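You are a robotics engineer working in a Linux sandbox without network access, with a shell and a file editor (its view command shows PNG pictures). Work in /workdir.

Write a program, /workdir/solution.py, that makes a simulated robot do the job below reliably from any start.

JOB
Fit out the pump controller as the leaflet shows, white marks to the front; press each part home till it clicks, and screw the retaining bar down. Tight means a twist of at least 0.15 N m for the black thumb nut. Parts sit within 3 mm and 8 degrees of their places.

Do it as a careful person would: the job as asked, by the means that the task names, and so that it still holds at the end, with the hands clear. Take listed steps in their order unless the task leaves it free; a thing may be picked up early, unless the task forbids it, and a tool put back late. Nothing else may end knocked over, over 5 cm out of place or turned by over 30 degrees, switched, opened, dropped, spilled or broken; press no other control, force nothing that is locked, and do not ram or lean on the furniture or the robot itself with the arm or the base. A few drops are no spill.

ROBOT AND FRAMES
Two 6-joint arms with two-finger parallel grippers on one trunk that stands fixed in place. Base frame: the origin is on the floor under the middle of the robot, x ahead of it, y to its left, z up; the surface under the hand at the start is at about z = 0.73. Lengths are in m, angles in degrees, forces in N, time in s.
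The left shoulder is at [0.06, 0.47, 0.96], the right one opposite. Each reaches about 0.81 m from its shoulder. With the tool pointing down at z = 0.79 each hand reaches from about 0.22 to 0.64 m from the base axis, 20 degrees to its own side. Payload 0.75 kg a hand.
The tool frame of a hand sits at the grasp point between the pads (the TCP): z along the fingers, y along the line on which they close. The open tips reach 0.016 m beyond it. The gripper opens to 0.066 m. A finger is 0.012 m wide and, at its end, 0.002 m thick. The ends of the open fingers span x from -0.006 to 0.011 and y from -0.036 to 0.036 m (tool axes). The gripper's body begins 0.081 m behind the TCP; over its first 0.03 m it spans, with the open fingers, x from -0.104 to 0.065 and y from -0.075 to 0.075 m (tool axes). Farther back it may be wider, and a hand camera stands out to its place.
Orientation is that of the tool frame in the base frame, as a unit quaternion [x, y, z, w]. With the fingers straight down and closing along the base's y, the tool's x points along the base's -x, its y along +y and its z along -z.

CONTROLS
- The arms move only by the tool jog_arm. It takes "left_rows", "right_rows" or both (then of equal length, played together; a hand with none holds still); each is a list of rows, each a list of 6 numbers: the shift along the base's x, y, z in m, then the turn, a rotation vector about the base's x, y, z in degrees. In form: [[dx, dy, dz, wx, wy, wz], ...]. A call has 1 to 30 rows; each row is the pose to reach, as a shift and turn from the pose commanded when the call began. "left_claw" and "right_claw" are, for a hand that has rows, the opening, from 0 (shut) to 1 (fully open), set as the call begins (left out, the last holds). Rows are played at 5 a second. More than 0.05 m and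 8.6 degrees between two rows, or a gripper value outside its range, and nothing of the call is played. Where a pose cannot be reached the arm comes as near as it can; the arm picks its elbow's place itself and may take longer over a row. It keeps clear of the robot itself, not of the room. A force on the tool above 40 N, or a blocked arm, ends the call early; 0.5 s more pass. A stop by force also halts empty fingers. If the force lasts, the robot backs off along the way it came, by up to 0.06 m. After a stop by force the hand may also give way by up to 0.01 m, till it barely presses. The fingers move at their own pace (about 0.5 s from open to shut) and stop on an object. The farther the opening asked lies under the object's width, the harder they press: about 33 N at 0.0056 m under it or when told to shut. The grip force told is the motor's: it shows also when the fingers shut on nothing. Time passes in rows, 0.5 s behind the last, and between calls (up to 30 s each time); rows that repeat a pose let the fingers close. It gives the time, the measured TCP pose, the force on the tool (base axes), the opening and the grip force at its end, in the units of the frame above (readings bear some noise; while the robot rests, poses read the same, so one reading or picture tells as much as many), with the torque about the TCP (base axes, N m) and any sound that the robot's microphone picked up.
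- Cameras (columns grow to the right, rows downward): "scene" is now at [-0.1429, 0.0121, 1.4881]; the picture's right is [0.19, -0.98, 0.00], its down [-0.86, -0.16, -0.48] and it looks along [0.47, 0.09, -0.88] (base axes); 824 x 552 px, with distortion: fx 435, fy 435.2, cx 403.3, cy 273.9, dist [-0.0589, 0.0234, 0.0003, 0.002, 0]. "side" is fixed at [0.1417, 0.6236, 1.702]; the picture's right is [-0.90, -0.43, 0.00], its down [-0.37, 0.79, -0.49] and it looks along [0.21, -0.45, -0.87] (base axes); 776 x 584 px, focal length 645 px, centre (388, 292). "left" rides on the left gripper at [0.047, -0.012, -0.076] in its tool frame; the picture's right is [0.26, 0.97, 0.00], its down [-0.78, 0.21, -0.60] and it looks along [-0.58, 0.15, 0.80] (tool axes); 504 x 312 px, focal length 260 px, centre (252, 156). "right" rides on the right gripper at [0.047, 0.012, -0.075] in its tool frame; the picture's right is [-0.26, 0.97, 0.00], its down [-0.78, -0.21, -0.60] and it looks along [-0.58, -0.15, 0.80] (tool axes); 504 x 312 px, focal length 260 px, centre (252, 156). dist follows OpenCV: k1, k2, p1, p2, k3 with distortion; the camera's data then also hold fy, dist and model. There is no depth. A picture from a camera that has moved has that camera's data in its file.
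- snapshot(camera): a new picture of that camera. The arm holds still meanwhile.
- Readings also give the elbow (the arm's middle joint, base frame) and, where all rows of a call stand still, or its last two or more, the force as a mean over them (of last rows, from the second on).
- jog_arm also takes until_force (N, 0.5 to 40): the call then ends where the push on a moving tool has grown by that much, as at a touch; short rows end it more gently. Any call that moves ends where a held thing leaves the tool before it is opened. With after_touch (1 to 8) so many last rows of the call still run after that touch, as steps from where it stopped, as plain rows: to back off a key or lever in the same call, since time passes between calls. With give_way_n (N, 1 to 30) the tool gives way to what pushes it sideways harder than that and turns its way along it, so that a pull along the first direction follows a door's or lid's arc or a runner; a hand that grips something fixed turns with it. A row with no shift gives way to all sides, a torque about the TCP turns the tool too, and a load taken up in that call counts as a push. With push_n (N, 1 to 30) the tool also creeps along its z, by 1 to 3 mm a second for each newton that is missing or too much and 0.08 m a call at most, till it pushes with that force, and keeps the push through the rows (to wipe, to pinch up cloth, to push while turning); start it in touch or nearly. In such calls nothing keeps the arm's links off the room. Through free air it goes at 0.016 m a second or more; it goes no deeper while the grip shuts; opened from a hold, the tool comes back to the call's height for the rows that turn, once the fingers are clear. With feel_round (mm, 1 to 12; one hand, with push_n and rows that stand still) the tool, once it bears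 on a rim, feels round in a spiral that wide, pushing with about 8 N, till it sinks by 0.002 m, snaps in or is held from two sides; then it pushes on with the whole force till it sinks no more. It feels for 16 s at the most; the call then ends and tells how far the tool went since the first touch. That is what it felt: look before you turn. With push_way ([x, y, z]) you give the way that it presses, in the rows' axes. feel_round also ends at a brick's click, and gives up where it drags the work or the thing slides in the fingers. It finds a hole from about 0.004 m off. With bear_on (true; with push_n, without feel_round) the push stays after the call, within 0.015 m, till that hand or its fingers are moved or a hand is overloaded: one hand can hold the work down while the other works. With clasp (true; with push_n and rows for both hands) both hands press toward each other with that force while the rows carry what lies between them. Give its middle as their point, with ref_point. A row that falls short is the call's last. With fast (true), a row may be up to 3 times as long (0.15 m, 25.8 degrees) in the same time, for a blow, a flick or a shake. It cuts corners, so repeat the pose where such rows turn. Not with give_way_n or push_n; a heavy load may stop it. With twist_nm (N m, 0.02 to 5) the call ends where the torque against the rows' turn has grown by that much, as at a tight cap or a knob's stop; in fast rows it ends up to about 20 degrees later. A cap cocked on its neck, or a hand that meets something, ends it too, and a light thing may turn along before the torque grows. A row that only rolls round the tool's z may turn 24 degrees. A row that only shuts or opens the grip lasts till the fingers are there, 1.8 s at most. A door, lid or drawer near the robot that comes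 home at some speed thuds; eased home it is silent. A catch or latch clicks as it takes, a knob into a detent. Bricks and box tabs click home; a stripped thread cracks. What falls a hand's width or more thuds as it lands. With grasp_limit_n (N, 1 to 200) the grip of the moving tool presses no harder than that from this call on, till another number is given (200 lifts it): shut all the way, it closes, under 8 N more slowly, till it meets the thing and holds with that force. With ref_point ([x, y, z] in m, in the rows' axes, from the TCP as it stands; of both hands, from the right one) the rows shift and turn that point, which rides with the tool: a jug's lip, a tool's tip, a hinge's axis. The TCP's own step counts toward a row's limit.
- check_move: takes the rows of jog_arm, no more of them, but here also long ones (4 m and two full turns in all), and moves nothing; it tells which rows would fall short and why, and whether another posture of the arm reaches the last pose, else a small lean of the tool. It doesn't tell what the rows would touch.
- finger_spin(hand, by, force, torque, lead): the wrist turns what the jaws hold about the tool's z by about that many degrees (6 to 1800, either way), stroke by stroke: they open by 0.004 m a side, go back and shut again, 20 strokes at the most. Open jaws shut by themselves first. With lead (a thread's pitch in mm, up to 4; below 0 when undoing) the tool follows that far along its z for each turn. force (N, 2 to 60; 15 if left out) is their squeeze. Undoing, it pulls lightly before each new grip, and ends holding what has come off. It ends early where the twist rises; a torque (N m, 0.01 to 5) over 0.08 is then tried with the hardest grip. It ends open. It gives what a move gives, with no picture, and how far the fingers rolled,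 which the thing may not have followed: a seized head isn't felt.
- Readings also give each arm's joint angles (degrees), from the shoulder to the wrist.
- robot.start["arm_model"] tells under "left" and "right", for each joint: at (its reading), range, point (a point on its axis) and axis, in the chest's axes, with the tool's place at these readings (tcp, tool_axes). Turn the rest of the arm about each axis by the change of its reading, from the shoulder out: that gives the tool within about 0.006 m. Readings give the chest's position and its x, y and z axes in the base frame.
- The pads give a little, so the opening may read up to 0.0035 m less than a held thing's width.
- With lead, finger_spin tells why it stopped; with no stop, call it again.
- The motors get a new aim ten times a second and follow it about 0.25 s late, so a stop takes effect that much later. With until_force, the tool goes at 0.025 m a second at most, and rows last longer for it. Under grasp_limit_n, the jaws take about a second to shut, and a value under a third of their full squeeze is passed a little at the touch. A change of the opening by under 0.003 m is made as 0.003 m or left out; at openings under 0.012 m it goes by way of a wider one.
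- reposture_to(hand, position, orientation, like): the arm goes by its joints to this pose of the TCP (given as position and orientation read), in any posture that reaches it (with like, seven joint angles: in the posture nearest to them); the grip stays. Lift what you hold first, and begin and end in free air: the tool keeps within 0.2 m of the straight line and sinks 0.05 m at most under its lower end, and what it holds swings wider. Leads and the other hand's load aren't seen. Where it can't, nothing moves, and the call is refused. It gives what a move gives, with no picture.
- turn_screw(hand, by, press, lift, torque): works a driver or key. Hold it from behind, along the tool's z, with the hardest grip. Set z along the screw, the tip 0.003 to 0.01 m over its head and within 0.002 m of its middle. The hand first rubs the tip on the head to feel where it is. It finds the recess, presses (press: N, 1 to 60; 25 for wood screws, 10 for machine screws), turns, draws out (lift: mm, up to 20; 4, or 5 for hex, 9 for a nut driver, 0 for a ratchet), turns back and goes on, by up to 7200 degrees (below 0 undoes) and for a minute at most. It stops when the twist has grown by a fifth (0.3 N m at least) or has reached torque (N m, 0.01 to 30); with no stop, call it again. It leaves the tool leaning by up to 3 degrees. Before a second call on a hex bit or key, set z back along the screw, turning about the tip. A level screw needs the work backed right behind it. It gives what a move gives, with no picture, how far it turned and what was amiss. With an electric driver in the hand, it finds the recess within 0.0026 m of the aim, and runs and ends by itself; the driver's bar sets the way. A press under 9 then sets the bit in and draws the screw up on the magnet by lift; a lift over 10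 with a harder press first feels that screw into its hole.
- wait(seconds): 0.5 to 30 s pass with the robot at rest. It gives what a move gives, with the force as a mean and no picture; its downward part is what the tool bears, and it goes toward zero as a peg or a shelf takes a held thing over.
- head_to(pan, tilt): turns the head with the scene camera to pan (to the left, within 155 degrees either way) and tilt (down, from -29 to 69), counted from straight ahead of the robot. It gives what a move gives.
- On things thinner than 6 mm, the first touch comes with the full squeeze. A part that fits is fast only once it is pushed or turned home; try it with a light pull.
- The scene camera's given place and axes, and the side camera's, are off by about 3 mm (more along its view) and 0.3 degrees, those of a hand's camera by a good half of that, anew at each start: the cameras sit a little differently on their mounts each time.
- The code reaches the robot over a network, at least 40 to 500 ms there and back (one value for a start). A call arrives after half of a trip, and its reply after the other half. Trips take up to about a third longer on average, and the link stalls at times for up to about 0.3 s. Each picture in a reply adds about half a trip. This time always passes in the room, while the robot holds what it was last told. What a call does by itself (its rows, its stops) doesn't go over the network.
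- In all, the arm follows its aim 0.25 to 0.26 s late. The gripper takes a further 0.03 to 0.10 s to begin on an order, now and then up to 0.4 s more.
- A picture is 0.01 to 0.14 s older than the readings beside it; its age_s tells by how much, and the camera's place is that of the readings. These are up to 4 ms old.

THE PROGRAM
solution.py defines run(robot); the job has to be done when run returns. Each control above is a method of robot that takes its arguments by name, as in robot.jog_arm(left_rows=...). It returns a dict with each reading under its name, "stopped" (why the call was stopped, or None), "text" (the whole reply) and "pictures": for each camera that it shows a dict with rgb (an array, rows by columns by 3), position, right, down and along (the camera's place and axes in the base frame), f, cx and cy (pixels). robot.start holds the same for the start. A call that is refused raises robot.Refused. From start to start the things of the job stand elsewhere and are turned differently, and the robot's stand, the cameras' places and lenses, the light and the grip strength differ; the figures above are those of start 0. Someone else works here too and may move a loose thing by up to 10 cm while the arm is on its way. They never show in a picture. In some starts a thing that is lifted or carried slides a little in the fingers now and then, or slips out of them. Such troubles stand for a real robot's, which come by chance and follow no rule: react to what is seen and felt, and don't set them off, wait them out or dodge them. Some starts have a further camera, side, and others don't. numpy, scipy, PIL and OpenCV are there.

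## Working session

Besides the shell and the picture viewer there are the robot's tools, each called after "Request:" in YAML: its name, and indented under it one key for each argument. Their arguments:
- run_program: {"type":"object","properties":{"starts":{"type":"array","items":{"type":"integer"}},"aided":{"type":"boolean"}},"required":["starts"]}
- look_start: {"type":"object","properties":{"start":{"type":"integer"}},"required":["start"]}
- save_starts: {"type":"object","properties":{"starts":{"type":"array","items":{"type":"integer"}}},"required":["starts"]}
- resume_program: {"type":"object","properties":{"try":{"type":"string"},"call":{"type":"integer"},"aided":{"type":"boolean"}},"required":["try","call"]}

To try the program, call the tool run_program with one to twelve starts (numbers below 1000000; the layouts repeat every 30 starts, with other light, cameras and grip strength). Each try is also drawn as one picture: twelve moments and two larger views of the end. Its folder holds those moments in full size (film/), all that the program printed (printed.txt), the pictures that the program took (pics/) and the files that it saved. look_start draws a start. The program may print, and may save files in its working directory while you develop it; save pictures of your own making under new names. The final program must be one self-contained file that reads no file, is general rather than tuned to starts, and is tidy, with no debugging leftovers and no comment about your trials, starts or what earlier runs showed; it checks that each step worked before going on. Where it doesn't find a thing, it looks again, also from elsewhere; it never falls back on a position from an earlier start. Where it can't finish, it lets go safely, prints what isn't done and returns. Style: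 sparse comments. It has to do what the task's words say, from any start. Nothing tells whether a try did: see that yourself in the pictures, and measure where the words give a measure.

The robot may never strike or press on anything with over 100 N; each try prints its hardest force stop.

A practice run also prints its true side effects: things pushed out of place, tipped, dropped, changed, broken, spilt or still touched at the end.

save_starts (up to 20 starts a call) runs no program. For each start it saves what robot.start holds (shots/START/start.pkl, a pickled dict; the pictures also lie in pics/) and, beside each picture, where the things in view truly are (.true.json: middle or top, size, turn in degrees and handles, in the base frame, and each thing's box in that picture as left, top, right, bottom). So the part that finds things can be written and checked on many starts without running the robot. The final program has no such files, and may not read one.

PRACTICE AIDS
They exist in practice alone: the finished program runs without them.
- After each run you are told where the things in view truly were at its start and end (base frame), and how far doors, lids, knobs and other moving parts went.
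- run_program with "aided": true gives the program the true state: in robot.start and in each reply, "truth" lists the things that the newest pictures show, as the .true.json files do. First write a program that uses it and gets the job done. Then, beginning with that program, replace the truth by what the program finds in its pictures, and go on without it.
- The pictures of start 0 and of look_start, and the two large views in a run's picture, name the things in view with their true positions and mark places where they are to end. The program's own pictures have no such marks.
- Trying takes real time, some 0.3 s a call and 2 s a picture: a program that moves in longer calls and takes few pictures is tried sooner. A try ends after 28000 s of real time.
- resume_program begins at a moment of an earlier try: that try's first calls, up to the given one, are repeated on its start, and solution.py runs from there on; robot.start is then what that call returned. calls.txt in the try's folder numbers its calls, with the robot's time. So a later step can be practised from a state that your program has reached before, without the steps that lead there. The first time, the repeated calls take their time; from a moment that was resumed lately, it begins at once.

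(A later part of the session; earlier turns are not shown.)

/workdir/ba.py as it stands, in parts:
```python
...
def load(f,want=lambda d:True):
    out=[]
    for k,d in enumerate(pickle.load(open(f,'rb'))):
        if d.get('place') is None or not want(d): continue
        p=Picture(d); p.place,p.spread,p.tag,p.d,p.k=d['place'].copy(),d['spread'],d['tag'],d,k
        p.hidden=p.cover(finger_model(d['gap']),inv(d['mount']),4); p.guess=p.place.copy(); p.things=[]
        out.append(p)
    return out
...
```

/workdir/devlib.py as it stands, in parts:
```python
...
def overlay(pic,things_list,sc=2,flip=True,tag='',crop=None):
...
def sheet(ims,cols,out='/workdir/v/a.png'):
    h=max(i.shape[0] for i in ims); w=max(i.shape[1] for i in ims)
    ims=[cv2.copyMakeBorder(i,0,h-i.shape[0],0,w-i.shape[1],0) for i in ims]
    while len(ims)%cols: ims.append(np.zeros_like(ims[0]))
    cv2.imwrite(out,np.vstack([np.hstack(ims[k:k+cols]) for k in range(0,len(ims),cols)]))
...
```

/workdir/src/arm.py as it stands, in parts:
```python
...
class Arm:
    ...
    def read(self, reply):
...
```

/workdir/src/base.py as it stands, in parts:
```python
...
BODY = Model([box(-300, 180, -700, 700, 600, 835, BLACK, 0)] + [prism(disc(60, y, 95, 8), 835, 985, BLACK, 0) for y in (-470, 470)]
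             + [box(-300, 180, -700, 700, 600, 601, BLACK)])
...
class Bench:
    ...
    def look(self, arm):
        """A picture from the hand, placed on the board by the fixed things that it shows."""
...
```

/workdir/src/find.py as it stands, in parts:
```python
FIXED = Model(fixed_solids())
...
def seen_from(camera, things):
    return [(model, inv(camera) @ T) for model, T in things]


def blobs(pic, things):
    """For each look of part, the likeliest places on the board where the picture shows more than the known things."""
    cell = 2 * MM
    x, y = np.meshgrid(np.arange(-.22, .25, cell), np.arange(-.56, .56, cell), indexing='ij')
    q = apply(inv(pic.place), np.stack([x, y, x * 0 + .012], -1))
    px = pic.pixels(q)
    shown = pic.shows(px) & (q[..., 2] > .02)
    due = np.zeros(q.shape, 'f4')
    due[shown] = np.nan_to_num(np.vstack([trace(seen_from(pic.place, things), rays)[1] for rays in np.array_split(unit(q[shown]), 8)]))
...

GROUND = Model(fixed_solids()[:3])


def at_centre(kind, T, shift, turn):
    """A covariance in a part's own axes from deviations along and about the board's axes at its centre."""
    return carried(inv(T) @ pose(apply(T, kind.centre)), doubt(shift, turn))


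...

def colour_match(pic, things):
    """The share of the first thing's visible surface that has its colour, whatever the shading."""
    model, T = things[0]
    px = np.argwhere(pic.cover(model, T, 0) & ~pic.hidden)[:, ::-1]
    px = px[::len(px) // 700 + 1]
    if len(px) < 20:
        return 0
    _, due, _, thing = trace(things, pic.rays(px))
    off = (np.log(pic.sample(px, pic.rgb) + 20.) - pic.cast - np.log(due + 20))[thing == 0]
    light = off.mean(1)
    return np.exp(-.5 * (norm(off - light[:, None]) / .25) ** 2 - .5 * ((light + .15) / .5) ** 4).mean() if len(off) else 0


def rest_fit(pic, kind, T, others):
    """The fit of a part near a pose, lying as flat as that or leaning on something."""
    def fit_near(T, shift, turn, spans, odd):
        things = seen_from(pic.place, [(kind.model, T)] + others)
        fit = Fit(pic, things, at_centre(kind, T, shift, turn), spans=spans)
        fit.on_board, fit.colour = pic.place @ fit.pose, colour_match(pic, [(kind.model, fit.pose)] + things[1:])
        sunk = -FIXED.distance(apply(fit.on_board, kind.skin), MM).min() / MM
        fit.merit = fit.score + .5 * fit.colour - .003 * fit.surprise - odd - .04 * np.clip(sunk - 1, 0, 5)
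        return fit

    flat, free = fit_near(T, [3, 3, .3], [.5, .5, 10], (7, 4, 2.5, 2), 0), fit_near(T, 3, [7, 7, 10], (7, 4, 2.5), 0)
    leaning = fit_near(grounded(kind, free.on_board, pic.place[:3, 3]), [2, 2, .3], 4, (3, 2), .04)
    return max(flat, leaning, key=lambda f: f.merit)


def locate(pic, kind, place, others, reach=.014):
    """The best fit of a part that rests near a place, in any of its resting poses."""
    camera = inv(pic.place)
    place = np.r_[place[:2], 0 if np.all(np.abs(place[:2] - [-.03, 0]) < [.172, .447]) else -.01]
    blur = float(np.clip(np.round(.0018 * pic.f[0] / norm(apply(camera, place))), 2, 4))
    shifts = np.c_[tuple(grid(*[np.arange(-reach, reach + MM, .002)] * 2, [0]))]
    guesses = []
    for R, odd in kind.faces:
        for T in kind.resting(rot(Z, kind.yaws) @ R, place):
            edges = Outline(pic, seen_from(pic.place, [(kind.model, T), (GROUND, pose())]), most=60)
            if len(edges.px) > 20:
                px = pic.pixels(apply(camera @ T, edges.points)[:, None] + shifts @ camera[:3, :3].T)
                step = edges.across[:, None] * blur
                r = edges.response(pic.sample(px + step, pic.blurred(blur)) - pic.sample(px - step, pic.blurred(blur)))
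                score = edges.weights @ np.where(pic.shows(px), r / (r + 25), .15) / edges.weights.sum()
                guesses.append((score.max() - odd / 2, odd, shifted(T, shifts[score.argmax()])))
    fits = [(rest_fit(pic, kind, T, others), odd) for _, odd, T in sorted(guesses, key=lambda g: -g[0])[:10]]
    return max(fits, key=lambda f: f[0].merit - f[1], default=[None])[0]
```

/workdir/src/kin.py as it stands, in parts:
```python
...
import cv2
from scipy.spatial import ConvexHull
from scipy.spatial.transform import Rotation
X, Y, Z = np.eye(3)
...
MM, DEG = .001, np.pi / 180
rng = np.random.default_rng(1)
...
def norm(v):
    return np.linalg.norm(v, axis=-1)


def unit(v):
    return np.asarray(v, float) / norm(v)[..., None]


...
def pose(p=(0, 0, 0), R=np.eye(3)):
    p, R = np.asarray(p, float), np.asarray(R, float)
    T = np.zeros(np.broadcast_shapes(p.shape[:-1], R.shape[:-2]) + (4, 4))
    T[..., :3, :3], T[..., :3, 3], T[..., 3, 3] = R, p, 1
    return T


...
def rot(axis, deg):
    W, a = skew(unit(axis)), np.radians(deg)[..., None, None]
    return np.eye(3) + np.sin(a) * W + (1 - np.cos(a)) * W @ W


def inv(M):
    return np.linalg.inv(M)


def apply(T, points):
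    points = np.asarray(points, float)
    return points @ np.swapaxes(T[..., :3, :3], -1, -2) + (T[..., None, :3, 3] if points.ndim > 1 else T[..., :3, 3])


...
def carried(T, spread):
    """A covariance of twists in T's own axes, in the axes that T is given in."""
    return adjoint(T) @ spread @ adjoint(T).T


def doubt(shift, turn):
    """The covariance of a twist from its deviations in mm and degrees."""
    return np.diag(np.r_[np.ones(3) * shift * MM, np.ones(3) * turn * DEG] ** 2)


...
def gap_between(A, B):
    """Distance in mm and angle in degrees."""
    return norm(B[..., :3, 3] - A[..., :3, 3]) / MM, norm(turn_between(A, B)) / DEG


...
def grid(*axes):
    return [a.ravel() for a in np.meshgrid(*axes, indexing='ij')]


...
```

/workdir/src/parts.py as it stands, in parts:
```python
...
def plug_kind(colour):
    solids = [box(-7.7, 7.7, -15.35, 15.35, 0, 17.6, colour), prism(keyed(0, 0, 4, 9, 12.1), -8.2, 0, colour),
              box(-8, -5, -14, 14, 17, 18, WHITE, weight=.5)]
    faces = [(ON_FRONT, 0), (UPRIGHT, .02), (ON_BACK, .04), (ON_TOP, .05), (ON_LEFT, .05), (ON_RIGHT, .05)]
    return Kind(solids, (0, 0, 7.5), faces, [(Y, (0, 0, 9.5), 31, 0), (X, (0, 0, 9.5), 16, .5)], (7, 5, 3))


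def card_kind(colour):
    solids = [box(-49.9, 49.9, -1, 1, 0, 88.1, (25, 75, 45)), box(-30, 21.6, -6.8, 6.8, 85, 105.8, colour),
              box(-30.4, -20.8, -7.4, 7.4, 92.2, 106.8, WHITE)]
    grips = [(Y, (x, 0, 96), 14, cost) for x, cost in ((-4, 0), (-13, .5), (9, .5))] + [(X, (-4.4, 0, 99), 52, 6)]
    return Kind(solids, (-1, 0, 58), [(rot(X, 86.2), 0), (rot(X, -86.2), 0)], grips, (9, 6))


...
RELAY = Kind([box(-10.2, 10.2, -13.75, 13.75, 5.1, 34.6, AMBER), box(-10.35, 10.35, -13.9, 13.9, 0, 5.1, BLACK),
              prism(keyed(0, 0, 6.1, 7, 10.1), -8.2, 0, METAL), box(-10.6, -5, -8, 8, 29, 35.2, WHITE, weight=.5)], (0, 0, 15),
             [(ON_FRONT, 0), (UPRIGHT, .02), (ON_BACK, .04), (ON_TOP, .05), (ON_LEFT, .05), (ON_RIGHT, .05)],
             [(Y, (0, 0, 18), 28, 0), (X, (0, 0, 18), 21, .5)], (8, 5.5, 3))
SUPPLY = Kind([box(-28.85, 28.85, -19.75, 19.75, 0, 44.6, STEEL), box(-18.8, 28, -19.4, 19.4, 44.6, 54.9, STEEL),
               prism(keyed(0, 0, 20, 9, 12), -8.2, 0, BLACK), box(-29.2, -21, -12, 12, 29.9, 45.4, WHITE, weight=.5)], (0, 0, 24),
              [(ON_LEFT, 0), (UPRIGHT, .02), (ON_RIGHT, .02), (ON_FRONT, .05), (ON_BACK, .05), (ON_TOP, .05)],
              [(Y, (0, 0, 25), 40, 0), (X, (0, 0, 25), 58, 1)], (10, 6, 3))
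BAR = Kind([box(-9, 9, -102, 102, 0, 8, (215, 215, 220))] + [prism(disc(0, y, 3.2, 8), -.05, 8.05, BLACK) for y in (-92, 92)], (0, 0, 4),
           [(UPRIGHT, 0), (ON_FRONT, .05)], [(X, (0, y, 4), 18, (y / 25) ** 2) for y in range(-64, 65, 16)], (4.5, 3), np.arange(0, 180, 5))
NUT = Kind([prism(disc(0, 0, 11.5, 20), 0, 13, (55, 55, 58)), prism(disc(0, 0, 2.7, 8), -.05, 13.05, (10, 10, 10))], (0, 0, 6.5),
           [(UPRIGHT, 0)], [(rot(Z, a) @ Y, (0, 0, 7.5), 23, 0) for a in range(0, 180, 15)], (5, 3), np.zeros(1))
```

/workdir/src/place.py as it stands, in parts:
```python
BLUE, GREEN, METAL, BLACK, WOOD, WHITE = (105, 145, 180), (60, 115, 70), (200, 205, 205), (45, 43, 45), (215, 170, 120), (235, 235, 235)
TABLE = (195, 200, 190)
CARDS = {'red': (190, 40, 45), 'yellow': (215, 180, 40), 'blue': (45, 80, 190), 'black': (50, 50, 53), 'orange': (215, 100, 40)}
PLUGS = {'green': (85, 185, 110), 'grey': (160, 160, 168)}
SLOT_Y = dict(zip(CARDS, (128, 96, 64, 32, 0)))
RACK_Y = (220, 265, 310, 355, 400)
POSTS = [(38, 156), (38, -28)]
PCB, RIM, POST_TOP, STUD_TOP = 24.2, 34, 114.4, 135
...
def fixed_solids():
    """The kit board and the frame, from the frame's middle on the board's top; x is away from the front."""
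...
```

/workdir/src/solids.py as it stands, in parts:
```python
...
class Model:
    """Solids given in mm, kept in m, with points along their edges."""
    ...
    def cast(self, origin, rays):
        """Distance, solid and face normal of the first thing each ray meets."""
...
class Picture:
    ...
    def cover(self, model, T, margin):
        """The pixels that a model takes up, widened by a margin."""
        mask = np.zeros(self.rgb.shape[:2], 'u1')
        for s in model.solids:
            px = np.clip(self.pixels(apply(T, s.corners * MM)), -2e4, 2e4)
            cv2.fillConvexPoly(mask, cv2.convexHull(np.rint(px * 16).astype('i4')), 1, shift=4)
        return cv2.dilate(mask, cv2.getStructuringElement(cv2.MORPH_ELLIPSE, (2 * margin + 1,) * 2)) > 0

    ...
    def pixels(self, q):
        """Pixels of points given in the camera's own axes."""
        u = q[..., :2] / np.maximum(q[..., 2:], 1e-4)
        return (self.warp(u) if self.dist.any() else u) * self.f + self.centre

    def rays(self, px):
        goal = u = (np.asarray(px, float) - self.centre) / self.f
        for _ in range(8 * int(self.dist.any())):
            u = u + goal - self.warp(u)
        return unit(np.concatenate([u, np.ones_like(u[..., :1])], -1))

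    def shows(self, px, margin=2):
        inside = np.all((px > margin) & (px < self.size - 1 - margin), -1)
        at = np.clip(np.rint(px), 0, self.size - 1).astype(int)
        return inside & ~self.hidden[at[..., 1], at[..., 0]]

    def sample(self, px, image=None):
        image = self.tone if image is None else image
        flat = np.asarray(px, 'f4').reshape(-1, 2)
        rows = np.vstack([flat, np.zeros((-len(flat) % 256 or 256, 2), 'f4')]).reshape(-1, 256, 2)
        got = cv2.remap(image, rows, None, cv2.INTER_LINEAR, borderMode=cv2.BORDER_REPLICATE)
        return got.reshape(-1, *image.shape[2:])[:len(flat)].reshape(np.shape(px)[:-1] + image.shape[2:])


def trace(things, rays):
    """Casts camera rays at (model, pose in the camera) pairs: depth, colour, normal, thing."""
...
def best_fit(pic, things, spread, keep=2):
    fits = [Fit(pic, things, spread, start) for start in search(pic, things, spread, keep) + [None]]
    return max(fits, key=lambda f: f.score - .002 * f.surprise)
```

View /workdir/v/a.png

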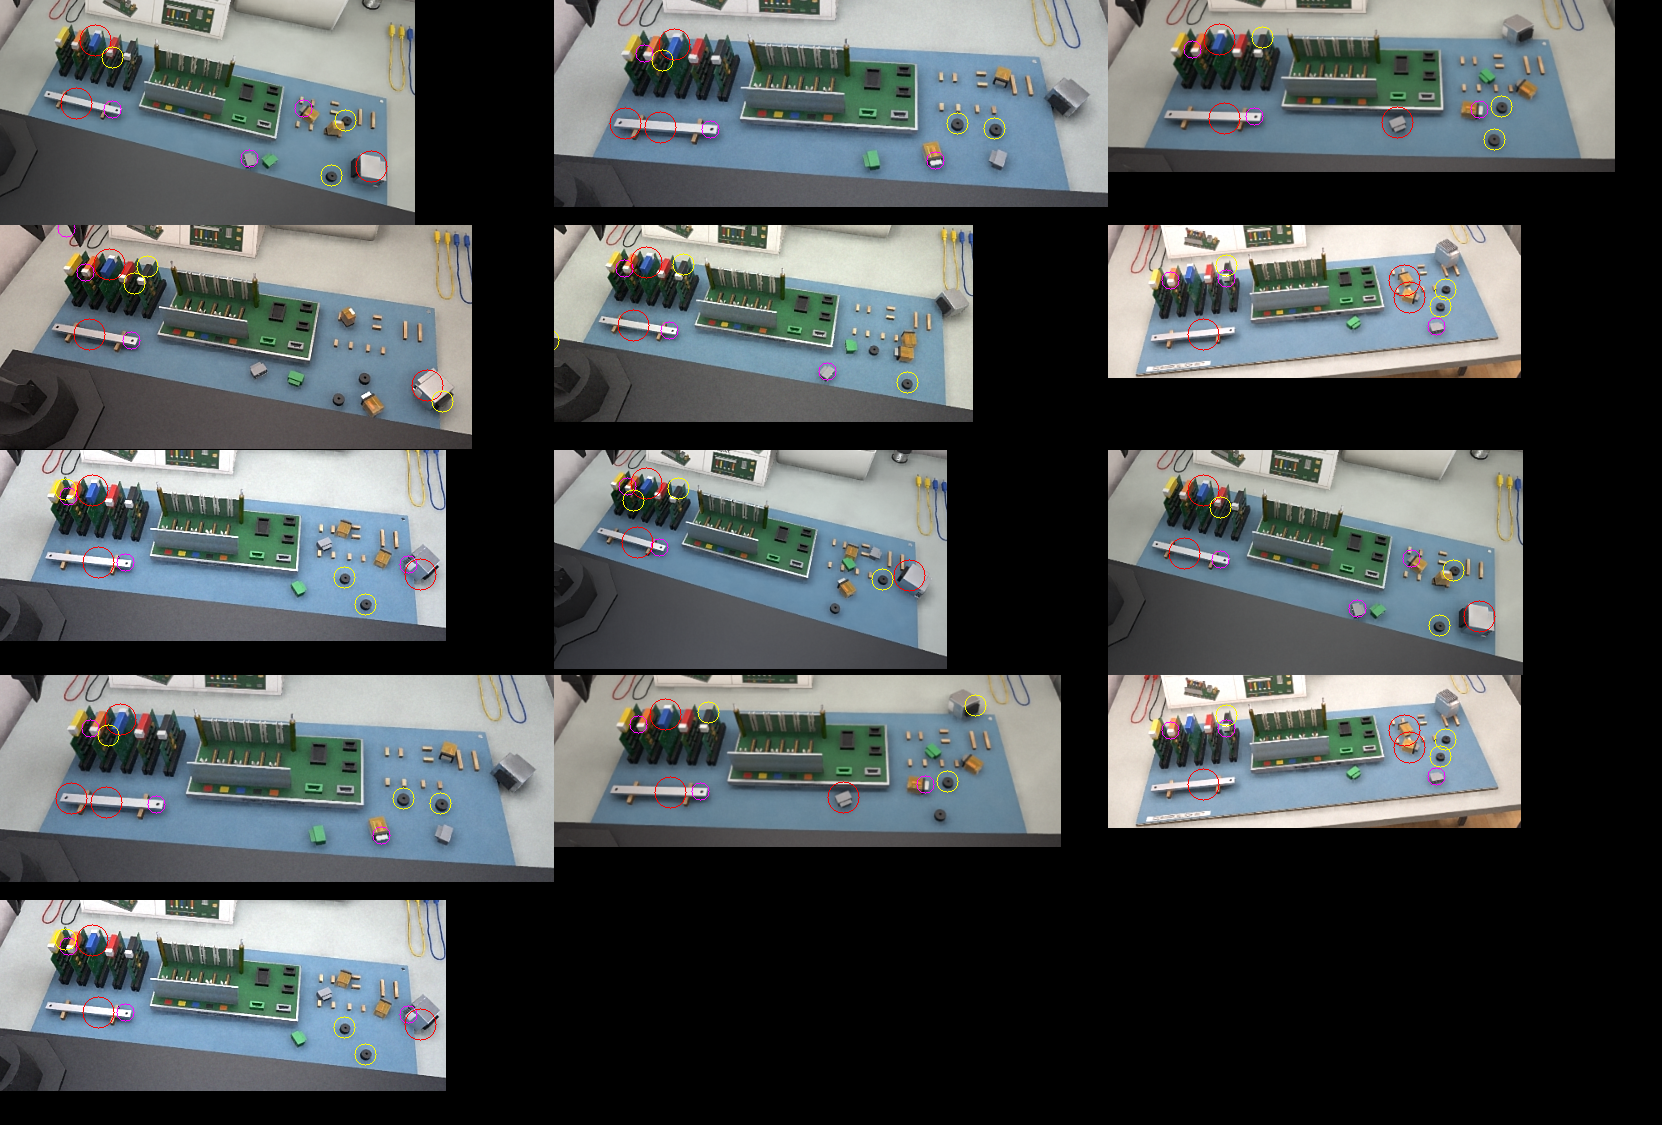

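```bash
cd /workdir && cat >> src/parts.py <<'EOF'


class Thing:
    """A part, where it belongs and what is known of where it is."""

    def __init__(self, name, kind, look, seat, stands=()):
        self.name, self.kind, self.look, self.seat, self.stands = name, kind, look, pose(np.array(seat) * MM), stands
        self.pose, self.rough, self.done = None, True, False

    @property
    def centre(self):
        return apply(self.pose, self.kind.centre)


def kit():
    """The parts in the order of the leaflet."""
    rack = [pose(np.array([25, y, 0]) * MM, rot(Z, yaw)) for y in RACK_Y for yaw in (0, 180)]
    return ([Thing(name + ' plug', plug_kind(colour), name, (-55, y, RIM)) for (name, colour), y in zip(PLUGS.items(), (-75, -135))]
            + [Thing(name + ' relay', RELAY, 'amber', (x, -142, RIM)) for name, x in (('rear', 52.2), ('front', 0))]
            + [Thing('supply module', SUPPLY, 'steel', (28.1, -80, RIM))]
            + [Thing(name + ' card', card_kind(colour), 'card', (0, SLOT_Y[name], 26), rack) for name, colour in CARDS.items()]
            + [Thing('retaining bar', BAR, 'bar', (38, 64, POST_TOP), [pose([-.105, .31, .0118])])]
            + [Thing(name + ' thumb nut', NUT, 'black', (x, y, POST_TOP + 8)) for name, (x, y) in zip(('left', 'right'), POSTS)])
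EOF
python - <<'EOF'
s=open('/workdir/src/find.py').read()
a=s.index('def blobs'); b=s.index('GROUND = ')
s=s[:a]+'''class Map:
    """A placed picture seen from above, to find where it shows more than the known things."""
    CELL = 2 * MM

    def __init__(self, pic):
        x, y = np.meshgrid(np.arange(-.24, .21, self.CELL), np.arange(-.56, .56, self.CELL), indexing='ij')
        self.pic, self.points = pic, np.stack([x, y, x * 0 + .012], -1)
        q = apply(inv(pic.place), self.points)
        self.px = pic.pixels(q)
        shown = pic.shows(self.px) & (q[..., 2] > .02)
        due = np.zeros(q.shape, 'f4')
        due[shown] = np.nan_to_num(np.vstack([trace([(FIXED, inv(pic.place))], rays)[1] for rays in np.array_split(unit(q[shown]), 8)]))
        tone = np.log(pic.sample(self.px, cv2.GaussianBlur(pic.rgb.astype('f4'), (0, 0), .7)) + 20) - pic.cast
        self.strange = shown * np.clip(norm(tone - np.log(due + 20)) / .5 - 1, 0, .6)
        for colour in BLUE, TABLE, GREEN:
            ground = cv2.erode(np.all(due == colour, -1).astype('u1'), np.ones((3, 3))) > 0
            if ground.any():
                off = tone - np.median(tone[ground], 0)
                around = np.where(ground[..., None], off, rng.normal(size=tone.shape) * .3)
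                off -= (cv2.medianBlur(np.clip(around * 128 + 128, 0, 255).astype('u1'), 61) - 128.) / 128
                light = off.mean(-1)
                self.strange[ground] = np.clip(np.hypot(norm(off - light[..., None]) / .11, light / .28) - .6, 0, 1)[ground]
        r, g, b = np.moveaxis(tone, -1, 0)
        green, amber, dark, pale = (np.clip(value + .5, 0, 1) for value in (
            (g - np.maximum(r, b) - .18) / .15, (r - b - .6) / .25, (4.7 - tone.max(-1)) / .2, (.27 - np.abs(r - b - .03)) / .15))
        plain = pale * (1 - green)
        self.looks = {'green': (green, 9, .5), 'amber': (amber, 11, .3), 'grey': (plain * (1 - dark), 9, 1.2),
                      'steel': ((1 - green) * (1 - amber) * (1 - .5 * dark), 24, .5), 'black': (dark * plain, 8, 1.2),
                      'card': (1 - plain * (1 - dark), 38, .3), 'bar': (plain * (1 - dark), 60, 0)}

    def blobs(self, look, known):
        """The likeliest places of a part with this look."""
        share, radius, apart = self.looks[look]
        share = share * self.strange
        for model, T in known:
            share = share * (self.pic.sample(self.px, self.pic.cover(model, inv(self.pic.place) @ T, 2).astype('u1')) == 0)
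        inner, outer = (cv2.GaussianBlur(share.astype('f4'), (0, 0), k * radius * MM / self.CELL) for k in (.55, 1.4))
        match = (inner - apart * outer) * np.clip(1.2 - (np.abs(self.points[..., :2] - [-.03, 0]) - [.165, .44]).max(-1) / .1, .3, 1)
        tops = np.flatnonzero((match > .06) & (match == cv2.dilate(match, np.ones((radius + 1,) * 2))))
        return self.points.reshape(-1, 3)[tops[np.argsort(-match.flat[tops])]]


'''+s[b:]
s=s.replace('''def at_centre(''','''def colour_cast(pic, things):
    """How much brighter each colour of the picture is than that of the model, as a logarithm."""
    px = np.c_[tuple(grid(*[np.linspace(4, n - 5, 40) for n in pic.size]))]
    px = px[pic.shows(px)]
    due = trace(seen_from(pic.place, things), pic.rays(px))[1]
    ground = np.all(due == BLUE, 1) | np.all(due == GREEN, 1)
    return np.median(np.log((pic.sample(px, pic.rgb)[ground] + 20.) / (due[ground] + 20)), 0) if ground.sum() > 25 else np.zeros(3)


def at_centre(''')
s=s.replace('''    place = np.r_[place[:2], 0 if np.all(np.abs(place[:2] - [-.03, 0]) < [.172, .447]) else -.01]
''','''    place = np.r_[place[:2], max(.5 - GROUND.cast(np.r_[place[:2], .5], -Z[None])[0][0], -.01)]
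''').replace("GROUND = Model(fixed_solids()[:3])","GROUND = Model(fixed_solids()[:5])")
s=s.replace("shifts = np.c_[tuple(grid(*[np.arange(-reach, reach + MM, .002)] * 2, [0]))]","shifts = np.c_[tuple(grid(*[np.arange(-7, 8) * np.clip(kind.radius / 15, .002, .004)] * 2, [0]))]").replace("def locate(pic, kind, place, others, reach=.014):","def locate(pic, kind, place, others):")
open('/workdir/src/find.py','w').write(s)
EOF
cat > t2.py <<'EOF'
from devlib import *
import glob
ims=[]
BODYV=BODY
for f in sorted(glob.glob('runs/013_start*/pics.pkl'))+[f'runs/010_start{k}/pics.pkl' for k in (8,23,25)]:
    P=pickle.load(open(f,'rb')); d=P[0]
    p=Picture(d); p.place=d['base']@p.told
    fit=best_fit(p,[(FIXED,inv(p.place))],carried(p.place,doubt(4,.4)))
    p.place=inv(fit.pose); p.cast=colour_cast(p,[(FIXED,pose())])
    t=time.time(); M=Map(p); things=kit(); known=[]
    print(f[5:16],'%.2f'%fit.score,p.cast.round(2))
    for th in things:
        if th.stands:
            sc=[colour_match(p,seen_from(p.place,[(th.kind.model,T)]+[(th.kind.model,S) for S in th.stands[::2] if norm((S-T)[:3,3])>.01])) for T in th.stands]
            th.pose=th.stands[np.argmax(sc)]; known.append((th.kind.model,th.pose)); print(th.name[:5],np.argmax(sc),np.sort(sc)[::-1][:3].round(2),end=' ')
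    print()
    for th in sorted([t for t in things if not t.stands],key=lambda t:-t.kind.radius+.01*(t.look=='grey')):
        B=M.blobs(th.look,known)[:3]
        fits=[locate(p,th.kind,b,[(FIXED,pose())]+known) for b in B]
        k=np.argmax([f.merit for f in fits]); th.pose=fits[k].on_board; known.append((th.kind.model,th.pose))
        w={'green':'green term','grey':'grey term','amber':'relay','steel':'supply','black':'nut'}[th.look]
        e=min([norm((x['c']-th.centre)[:2]) for x in P if w in x['tag']]+[9])
        print(th.look,'%.0f'%(e/MM),np.round([f.merit for f in fits],2),end=' ')
    print('%.1fs'%(time.time()-t))
EOF
python t2.py
```

```text
013_start12 0.53 [-0.02 -0.08 -0.17]
red c 5 [0.4  0.36 0.27] yello 5 [0.4  0.36 0.3 ] blue  5 [0.56 0.48 0.27] black 5 [0.41 0.37 0.36] orang 5 [0.4  0.36 0.29] retai 0 [0.76] 
steel 1 [0.91 0.61 0.43] amber 638 [0.6  0.6  0.53] amber 2 [0.61 0.53 0.95] green 381 [0.84 0.47 0.91] black 0 [0.99 1.04 0.82] black 1 [0.99 0.82 0.61] grey 2 [1.   0.69 0.66] 22.1s
013_start13 0.54 [ 0.02 -0.03 -0.06]
red c 5 [0.44 0.4  0.3 ] yello 5 [0.44 0.4  0.34] blue  5 [0.6  0.52 0.29] black 5 [0.45 0.4  0.39] orang 5 [0.44 0.4  0.34] retai 0 [0.84] 
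steel 196 [0.48 0.33 0.36] amber 697 [0.6  0.56 0.47] amber 1 [0.61 0.47 0.88] green 2 [0.91 0.52 0.45] black 1 [1.07 0.65 0.6 ] black 639 [0.65 0.6  0.61] grey 749 [0.8  0.66 0.63] 23.2s
013_start18 0.51 [-0.04 -0.13 -0.2 ]
red c 5 [0.45 0.4  0.31] yello 5 [0.45 0.4  0.39] blue  5 [0.61 0.53 0.31] black 5 [0.45 0.41 0.39] orang 5 [0.45 0.4  0.37] retai 0 [0.83] 
steel 398 [0.57 0.32 0.32] amber 2 [0.58 0.62 0.92] amber 1 [0.58 0.62 0.98] green 2 [1.   0.54 0.65] black 1 [1.06 0.6  0.86] black 245 [0.6  0.86 0.64] grey 519 [0.78 0.62 0.44] 22.8s
013_start3/ 0.60 [0.24 0.13 0.06]
red c 5 [0.36 0.32 0.27] yello 5 [0.36 0.32 0.28] blue  5 [0.49 0.41 0.27] black 5 [0.37 0.37 0.33] orang 5 [0.36 0.32 0.28] retai 0 [0.77] 
steel 39 [0.91 0.64 0.49] amber 3 [0.48 0.57 0.83] amber 686 [0.48 0.57 0.56] green 3 [1.06 0.77 0.74] black 0 [1.06 1.01 0.95] black 1 [1.01 0.95 0.74] grey 600 [0.9  1.03 0.63] 22.6s
013_start4/ 0.56 [0.13 0.09 0.05]
red c 5 [0.46 0.41 0.3 ] yello 5 [0.46 0.41 0.36] blue  5 [0.63 0.54 0.3 ] black 5 [0.47 0.42 0.4 ] orang 5 [0.46 0.41 0.34] retai 0 [0.8] 
steel 1 [0.97 0.35 0.58] amber 684 [0.66 0.66 0.53] amber 2 [0.65 0.53 0.93] green 2 [0.81 0.58 0.6 ] black 0 [1.09 1.08 0.79] black 1 [1.08 0.79 0.93] grey 3 [1.09 0.99 0.64] 25.0s
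010_start8/ 0.54 [-0.06 -0.09 -0.12]
red c 5 [0.5  0.46 0.32] yello 5 [0.5  0.46 0.38] blue  5 [0.65 0.58 0.3 ] black 5 [0.51 0.47 0.4 ] orang 5 [0.5  0.46 0.37] retai 0 [0.83] 
steel 1 [0.88 0.6  0.35] amber 2 [0.74 0.69 0.99] amber 2 [0.74 0.69 0.88] green 1 [0.95 0.62 0.89] black 0 [1.07 0.7  0.59] black 564 [0.7  0.59 0.61] grey 4 [0.82 0.69 0.98] 27.0s
010_start23 0.56 [-0.   -0.12 -0.2 ]
red c 5 [0.5  0.45 0.36] yello 5 [0.5  0.45 0.43] blue  5 [0.67 0.59 0.33] black 5 [0.51 0.46 0.45] orang 5 [0.5  0.45 0.39] retai 0 [0.8] 
steel 1 [0.96 0.51 0.42] amber 660 [0.71 0.62 0.6 ] amber 2 [0.62 0.6  0.92] green 2 [1.03 0.67 0.63] black 571 [0.6  0.73 0.51] black 530 [0.6  0.66 0.51] grey 528 [1.04 1.09 0.86] 24.9s
010_start25 0.54 [ 0.08  0.02 -0.06]
red c 5 [0.5  0.46 0.33] yello 5 [0.5  0.46 0.35] blue  5 [0.66 0.59 0.3 ] black 5 [0.51 0.47 0.42] orang 5 [0.5  0.46 0.36] retai 0 [0.83] 
steel 384 [0.4  0.35 0.35] amber 2 [0.7  0.69 0.91] amber 768 [0.7  0.69 0.61] green 395 [0.91 0.63 0.94] black 1 [1.1  1.09 0.63] black 1 [1.09 0.63 0.54] grey 626 [0.68 0.95 0.67] 24.2s
```

```bash
cd /workdir && python - <<'EOF'
s=open('/workdir/src/find.py').read()
a=s.index('def colour_match'); b=s.index('def rest_fit')
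s=s[:a]+'''def colour_match(pic, things):
    """How far the visible surfaces of the first thing have their colours, whatever the shading."""
    model, T = things[0]
    px = np.argwhere(pic.cover(model, T, 0) & ~pic.hidden)[:, ::-1]
    px = px[::len(px) // 900 + 1]
    _, due, _, thing = trace(things, pic.rays(px))
    px, due = px[thing == 0], due[thing == 0]
    if len(px) < 20:
        return 0
    off = np.log(pic.sample(px, pic.rgb) + 20.) - pic.cast - np.log(due + 20)
    light = off.mean(1)
    _, which, counts = np.unique(due, axis=0, return_inverse=True, return_counts=True)
    return np.average(np.exp(-.5 * (norm(off - light[:, None]) / .25) ** 2 - .5 * ((light + .15) / .5) ** 4), weights=counts[which.ravel()] ** -.6)


'''+s[b:]
open('/workdir/src/find.py','w').write(s)
s=open('/workdir/t2.py').read()
s=s.replace("    for th in sorted(","""    S=M.strange.copy()
    for m,T in known: S*= (p.sample(M.px,p.cover(m,inv(p.place)@T,2).astype('u1'))==0)
    ims.append(np.hstack([p.sample(M.px,p.rgb)[::-1,::-1,::-1],np.repeat((S*255).astype('u1')[::-1,::-1,None],3,2)])[:,:]); continue
    for th in sorted(""")+"sheet(ims,1)\n"
s=s.replace("np.hstack([p.sample(M.px,p.rgb)[::-1,::-1,::-1],","np.hstack([p.sample(M.px,p.rgb)[::-1,::-1,::-1],")
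open('/workdir/t3.py','w').write(s)
EOF
python t3.py
```

```text
013_start12 0.53 [-0.02 -0.08 -0.17]
red c 5 [0.39 0.33 0.32] yello 5 [0.39 0.36 0.32] blue  5 [0.6  0.42 0.33] black 0 [0.46 0.4  0.39] orang 5 [0.39 0.35 0.35] retai 0 [0.7] 
013_start13 0.54 [ 0.02 -0.03 -0.06]
red c 5 [0.42 0.35 0.34] yello 5 [0.42 0.42 0.36] blue  5 [0.64 0.46 0.34] black 0 [0.49 0.43 0.41] orang 5 [0.42 0.39 0.37] retai 0 [0.78] 
013_start18 0.51 [-0.04 -0.13 -0.2 ]
red c 5 [0.42 0.38 0.35] yello 8 [0.46 0.42 0.42] blue  5 [0.64 0.46 0.35] black 0 [0.49 0.43 0.42] orang 6 [0.43 0.42 0.4 ] retai 0 [0.72] 
013_start3/ 0.60 [0.24 0.13 0.06]
red c 5 [0.37 0.32 0.31] yello 5 [0.37 0.35 0.3 ] blue  5 [0.54 0.35 0.32] black 0 [0.46 0.39 0.38] orang 5 [0.37 0.34 0.31] retai 0 [0.68] 
013_start4/ 0.56 [0.13 0.09 0.05]
red c 5 [0.43 0.37 0.34] yello 5 [0.43 0.43 0.37] blue  5 [0.66 0.47 0.34] black 0 [0.5  0.44 0.42] orang 5 [0.43 0.4  0.38] retai 0 [0.73] 
010_start8/ 0.54 [-0.06 -0.09 -0.12]
red c 5 [0.47 0.39 0.34] yello 5 [0.47 0.44 0.39] blue  5 [0.67 0.49 0.34] black 0 [0.52 0.49 0.43] orang 5 [0.47 0.42 0.39] retai 0 [0.77] 
010_start23 0.56 [-0.   -0.12 -0.2 ]
red c 5 [0.47 0.41 0.39] yello 8 [0.49 0.47 0.44] blue  5 [0.69 0.5  0.37] black 0 [0.55 0.48 0.48] orang 5 [0.47 0.45 0.42] retai 0 [0.74] 
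010_start25 0.54 [ 0.08  0.02 -0.06]
red c 5 [0.46 0.39 0.35] yello 5 [0.46 0.42 0.38] blue  5 [0.67 0.5  0.33] black 0 [0.51 0.47 0.45] orang 5 [0.46 0.42 0.38] retai 0 [0.76] 
```

View /workdir/v/a.png

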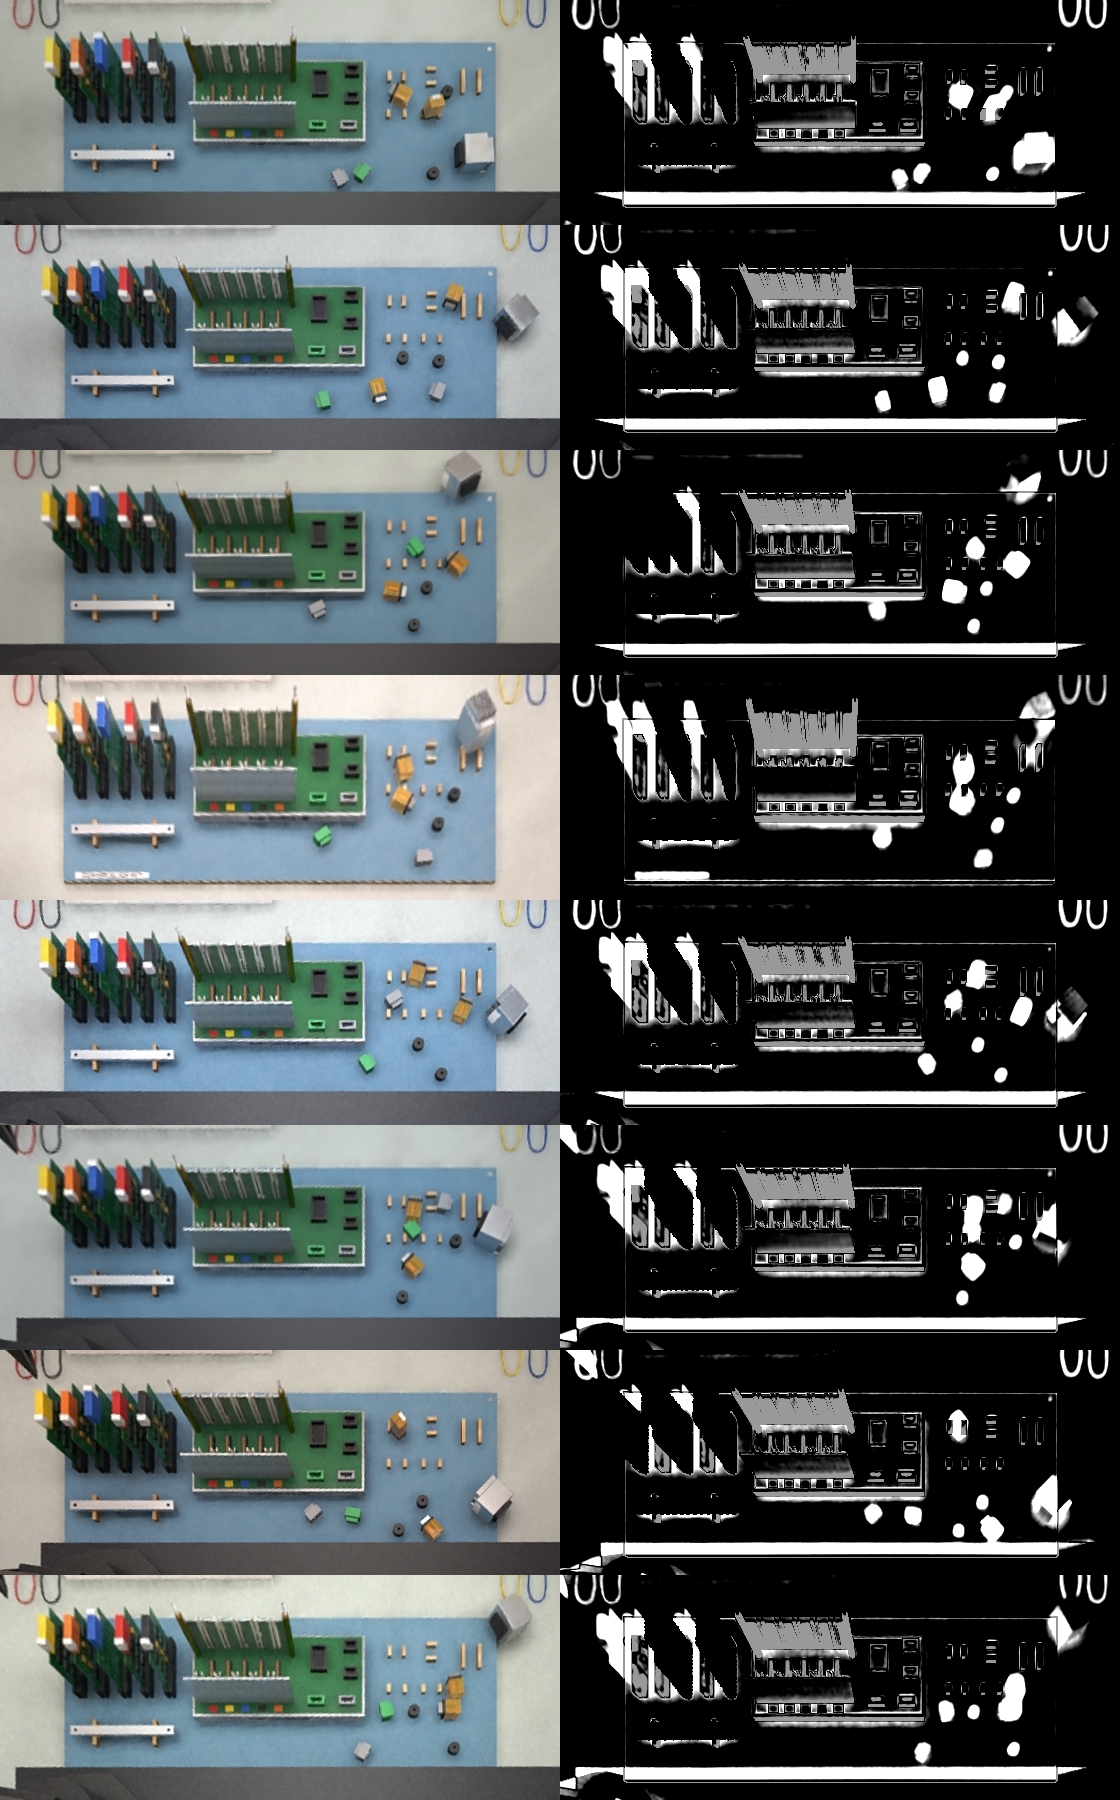

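```bash
cd /workdir && cat > t4.py <<'EOF'
from devlib import *
import glob
order={'black':0,'red':2,'blue':5,'orange':6,'yellow':8}
th={t.name.split()[0]:t for t in kit() if t.look=='card'}
ims=[]
for f in sorted(glob.glob('runs/013_start*/pics.pkl'))[:5:2]:
    P=pickle.load(open(f,'rb')); d=P[0]
    p=Picture(d); p.place=d['base']@p.told
    fit=best_fit(p,[(FIXED,inv(p.place))],carried(p.place,doubt(4,.4)))
    p.place=inv(fit.pose); p.cast=colour_cast(p,[(FIXED,pose())])
    allc=[(th[n].kind.model,th[n].stands[k]) for n,k in order.items()]
    for i,n in enumerate(order):
        things=seen_from(p.place,[allc[i]]+allc[:i]+allc[i+1:])
        px=np.argwhere(p.cover(*things[0],0))[:,::-1]; _,due,_,w=trace(things,p.rays(px))
        print(n,[ (np.exp(np.median(np.log(p.sample(px[(w==0)&np.all(due==c,1)],p.rgb)+20.),0)-p.cast)-20).round() for c in things[0][0].colours],'%.2f'%colour_match(p,things))
    ims.append(overlay(p,[seen_from(p.place,[allc[i]]+allc[:i]+allc[i+1:]) for i in range(5)],sc=4,flip=False,crop=(p.pixels(apply(inv(p.place),[0,.31,.06])),560)))
sheet(ims,3)
EOF
python t4.py
```

```text
black [array([41., 58., 60.]), array([64., 72., 81.]), array([147., 157., 169.])] 0.46
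red [array([33., 45., 50.]), array([171.,  74.,  79.]), array([136., 132., 140.])] 0.32
blue [array([27., 53., 51.]), array([ 50.,  81., 151.]), array([195., 217., 248.])] 0.60
orange [array([31., 47., 40.]), array([165., 131.,  90.]), array([149., 143., 153.])] 0.35
yellow [array([25., 40., 34.]), array([190., 195., 104.]), array([170., 183., 188.])] 0.36
black [array([39., 59., 55.]), array([65., 73., 81.]), array([164., 176., 183.])] 0.49
red [array([32., 45., 41.]), array([173.,  73.,  76.]), array([150., 156., 164.])] 0.38
blue [array([24., 54., 46.]), array([ 43.,  74., 145.]), array([221., 239., 256.])] 0.64
orange [array([28., 46., 38.]), array([171., 115.,  70.]), array([141., 147., 155.])] 0.42
yellow [array([22., 39., 32.]), array([191., 193.,  72.]), array([183., 196., 191.])] 0.46
black [array([39., 57., 53.]), array([62., 67., 76.]), array([152., 161., 177.])] 0.50
red [array([30., 41., 42.]), array([169.,  73.,  75.]), array([151., 155., 167.])] 0.37
blue [array([22., 51., 43.]), array([ 42.,  72., 143.]), array([198., 211., 218.])] 0.66
orange [array([25., 41., 33.]), array([143., 101.,  69.]), array([144., 145., 157.])] 0.39
yellow [array([19., 35., 29.]), array([188., 183.,  78.]), array([148., 147., 157.])] 0.42
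```

View /workdir/v/a.png

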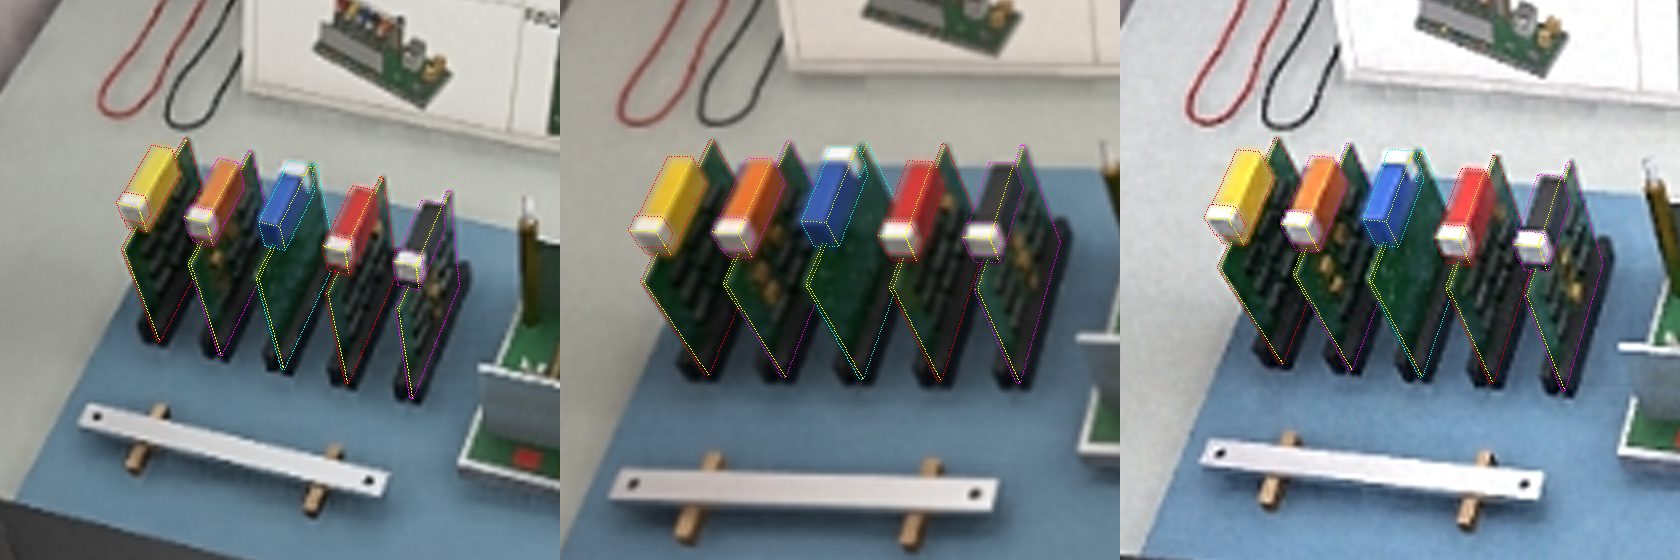

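```bash
cd /workdir && python - <<'EOF'
s=open('/workdir/src/place.py').read()
s=s.replace("CARDS = {'red': (190, 40, 45), 'yellow': (215, 180, 40), 'blue': (45, 80, 190), 'black': (50, 50, 53), 'orange': (215, 100, 40)}","CARDS = {'red': (190, 50, 55), 'yellow': (210, 190, 55), 'blue': (45, 78, 170), 'black': (55, 57, 61), 'orange': (210, 115, 50)}")
open('/workdir/src/place.py','w').write(s)
s=open('/workdir/src/parts.py').read()
s=s.replace("(25, 75, 45)","(27, 60, 42)")
open('/workdir/src/parts.py','w').write(s)
s=open('/workdir/src/kin.py').read()
s=s.replace("from scipy.spatial import ConvexHull","from scipy.optimize import linear_sum_assignment\nfrom scipy.spatial import ConvexHull")
open('/workdir/src/kin.py','w').write(s)
s=open('/workdir/src/find.py').read()
s=s.replace("self.strange = shown * np.clip(norm(tone - np.log(due + 20)) / .5 - 1, 0, .6)","self.strange = shown * np.clip(norm(tone - np.log(due + 20)) / .5 - 1, 0, .3)")
s=s.replace('''        r, g, b = np.moveaxis(tone, -1, 0)
        green,''','''        self.strange[(np.abs(y - .064) < .11) & (np.abs(x - .03) < .11)] *= .3
        r, g, b = np.moveaxis(tone, -1, 0)
        green,''')
s=s.replace("'steel': ((1 - green) * (1 - amber) * (1 - .5 * dark), 24, .5)","'steel': ((1 - green) * (1 - amber) * (1 - .3 * dark), 26, .2)")
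s+='''

def read_rack(pic, cards):
    """Gives each card the place in the rack, and the way round, whose colours suit it best."""
    stands = cards[0].stands
    suits = np.array([[max(colour_match(pic, seen_from(pic.place, [(card.kind.model, T @ pose(R=rot(X, lean))), (FIXED, pose())]
                                                       + [(card.kind.model, S) for S in stands[::2] if gap_between(S, T)[0] > 1]))
                           for lean in (-1.5, 1.5)) for T in stands] for card in cards]).reshape(len(cards), -1, 2)
    for card, slot in zip(*linear_sum_assignment(-suits.max(2))):
        cards[card].pose = stands[2 * slot + suits[card, slot].argmax()]
    return suits
'''
open('/workdir/src/find.py','w').write(s)
s=open('/workdir/t2.py').read()
a=s.index("    for th in things:"); b=s.index("    for th in sorted(")
s=s[:a]+'''    cards=things[5:10]; su=read_rack(p,cards); things[10].pose=things[10].stands[0]
    if '12' in f: print(su.reshape(5,10).round(2))
    print([(int(c.pose[1,3]*1000),int(c.pose[0,0])) for c in cards],'%.1fs'%(time.time()-t))
    p.hidden=p.cover(BODY,inv(p.place)@d['base'],0); M=Map(p)
    known=[(t.kind.model,t.pose) for t in things if t.pose is not None]
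'''+s[b:]
open('/workdir/t2.py','w').write(s)
EOF
python t2.py
```

```text
013_start12 0.53 [-0.02 -0.08 -0.17]
[[0.38 0.35 0.5  0.45 0.32 0.47 0.44 0.4  0.45 0.39]
 [0.38 0.35 0.4  0.36 0.32 0.47 0.45 0.4  0.55 0.49]
 [0.4  0.36 0.39 0.36 0.52 0.72 0.42 0.38 0.45 0.39]
 [0.64 0.57 0.44 0.4  0.34 0.48 0.46 0.41 0.46 0.4 ]
 [0.38 0.35 0.42 0.38 0.32 0.47 0.5  0.45 0.51 0.44]]
[(265, 1), (400, 1), (310, -1), (220, 1), (355, 1)] 1.2s
steel 1 [0.92 0.6  0.6 ] amber 2 [0.99 0.92] amber 2 [0.92] green 380 [0.79 0.69 0.81] black 1 [1.05 1.02 0.55] black 0 [1.02 0.55 0.86] grey 2 [1.   0.61 0.63] 22.1s
013_start13 0.54 [ 0.02 -0.03 -0.06]
[(265, 1), (400, 1), (310, -1), (220, 1), (355, 1)] 1.2s
steel 1 [1.   0.5  0.48] amber 2 [0.88 0.94] amber 1 [0.88] green 2 [0.91 0.73 0.46] black 1 [1.06 1.05 0.82] black 1 [1.05 0.82 0.5 ] grey 3 [1.1  0.67 0.68] 22.7s
013_start18 0.51 [-0.04 -0.13 -0.2 ]
[(265, 1), (400, 1), (310, -1), (220, 1), (355, 1)] 1.1s
steel 1 [0.55 0.9  0.54] amber 1 [0.95 1.01] amber 2 [0.95] green 3 [1.   0.69 0.77] black 1 [1.01 0.98 0.67] black 1 [0.98 0.67 0.54] grey 5 [1.13 0.53 0.7 ] 21.8s
013_start3/ 0.60 [0.24 0.13 0.06]
[(265, 1), (400, 1), (310, -1), (220, 1), (355, 1)] 1.0s
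steel 38 [0.92 0.62 0.63] amber 1 [0.84 0.99] amber 3 [0.84] green 3 [1.06 0.75 0.7 ] black 0 [1.   0.98 0.64] black 1 [0.98 0.64 0.43] grey 681 [0.94 0.91 0.99] 19.9s
013_start4/ 0.56 [0.13 0.09 0.05]
[(265, 1), (400, 1), (310, -1), (220, 1), (355, 1)] 1.1s
steel 1 [0.96 0.58 0.64] amber 2 [0.94 0.86 0.62] amber 2 [0.86 0.62] green 2 [0.81 0.8  0.8 ] black 0 [1.07 1.05 0.48] black 1 [1.05 0.48 0.5 ] grey 3 [1.09 0.64 0.85] 24.1s
010_start8/ 0.54 [-0.06 -0.09 -0.12]
[(265, 1), (400, 1), (310, -1), (220, 1), (355, 1)] 1.1s
steel 1 [0.87 0.61 0.58] amber 2 [1.   0.88] amber 2 [0.88] green 1 [0.96 0.77 0.71] black 0 [1.04 1.01 0.73] black 0 [1.01 0.73 0.45] grey 4 [0.99 0.65 0.66] 21.3s
010_start23 0.55 [-0.   -0.12 -0.2 ]
[(265, 1), (400, 1), (310, -1), (220, 1), (355, 1)] 1.0s
steel 2 [0.96 0.53 0.51] amber 2 [1.01 0.88] amber 0 [0.88] green 3 [1.03 0.79 0.75] black 1 [1.06 0.63 1.  ] black 2 [0.63 1.   0.73] grey 2 [1.06 0.84 0.62] 20.6s
010_start25 0.54 [ 0.08  0.02 -0.06]
[(265, 1), (400, 1), (310, -1), (220, 1), (355, 1)] 1.1s
steel 6 [0.87 0.51 0.64] amber 2 [0.9 1. ] amber 2 [0.98] green 2 [0.92 0.8  0.73] black 1 [1.1  1.07 0.56] black 1 [1.07 0.56 0.53] grey 416 [0.91 0.97 0.89] 20.1s
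```

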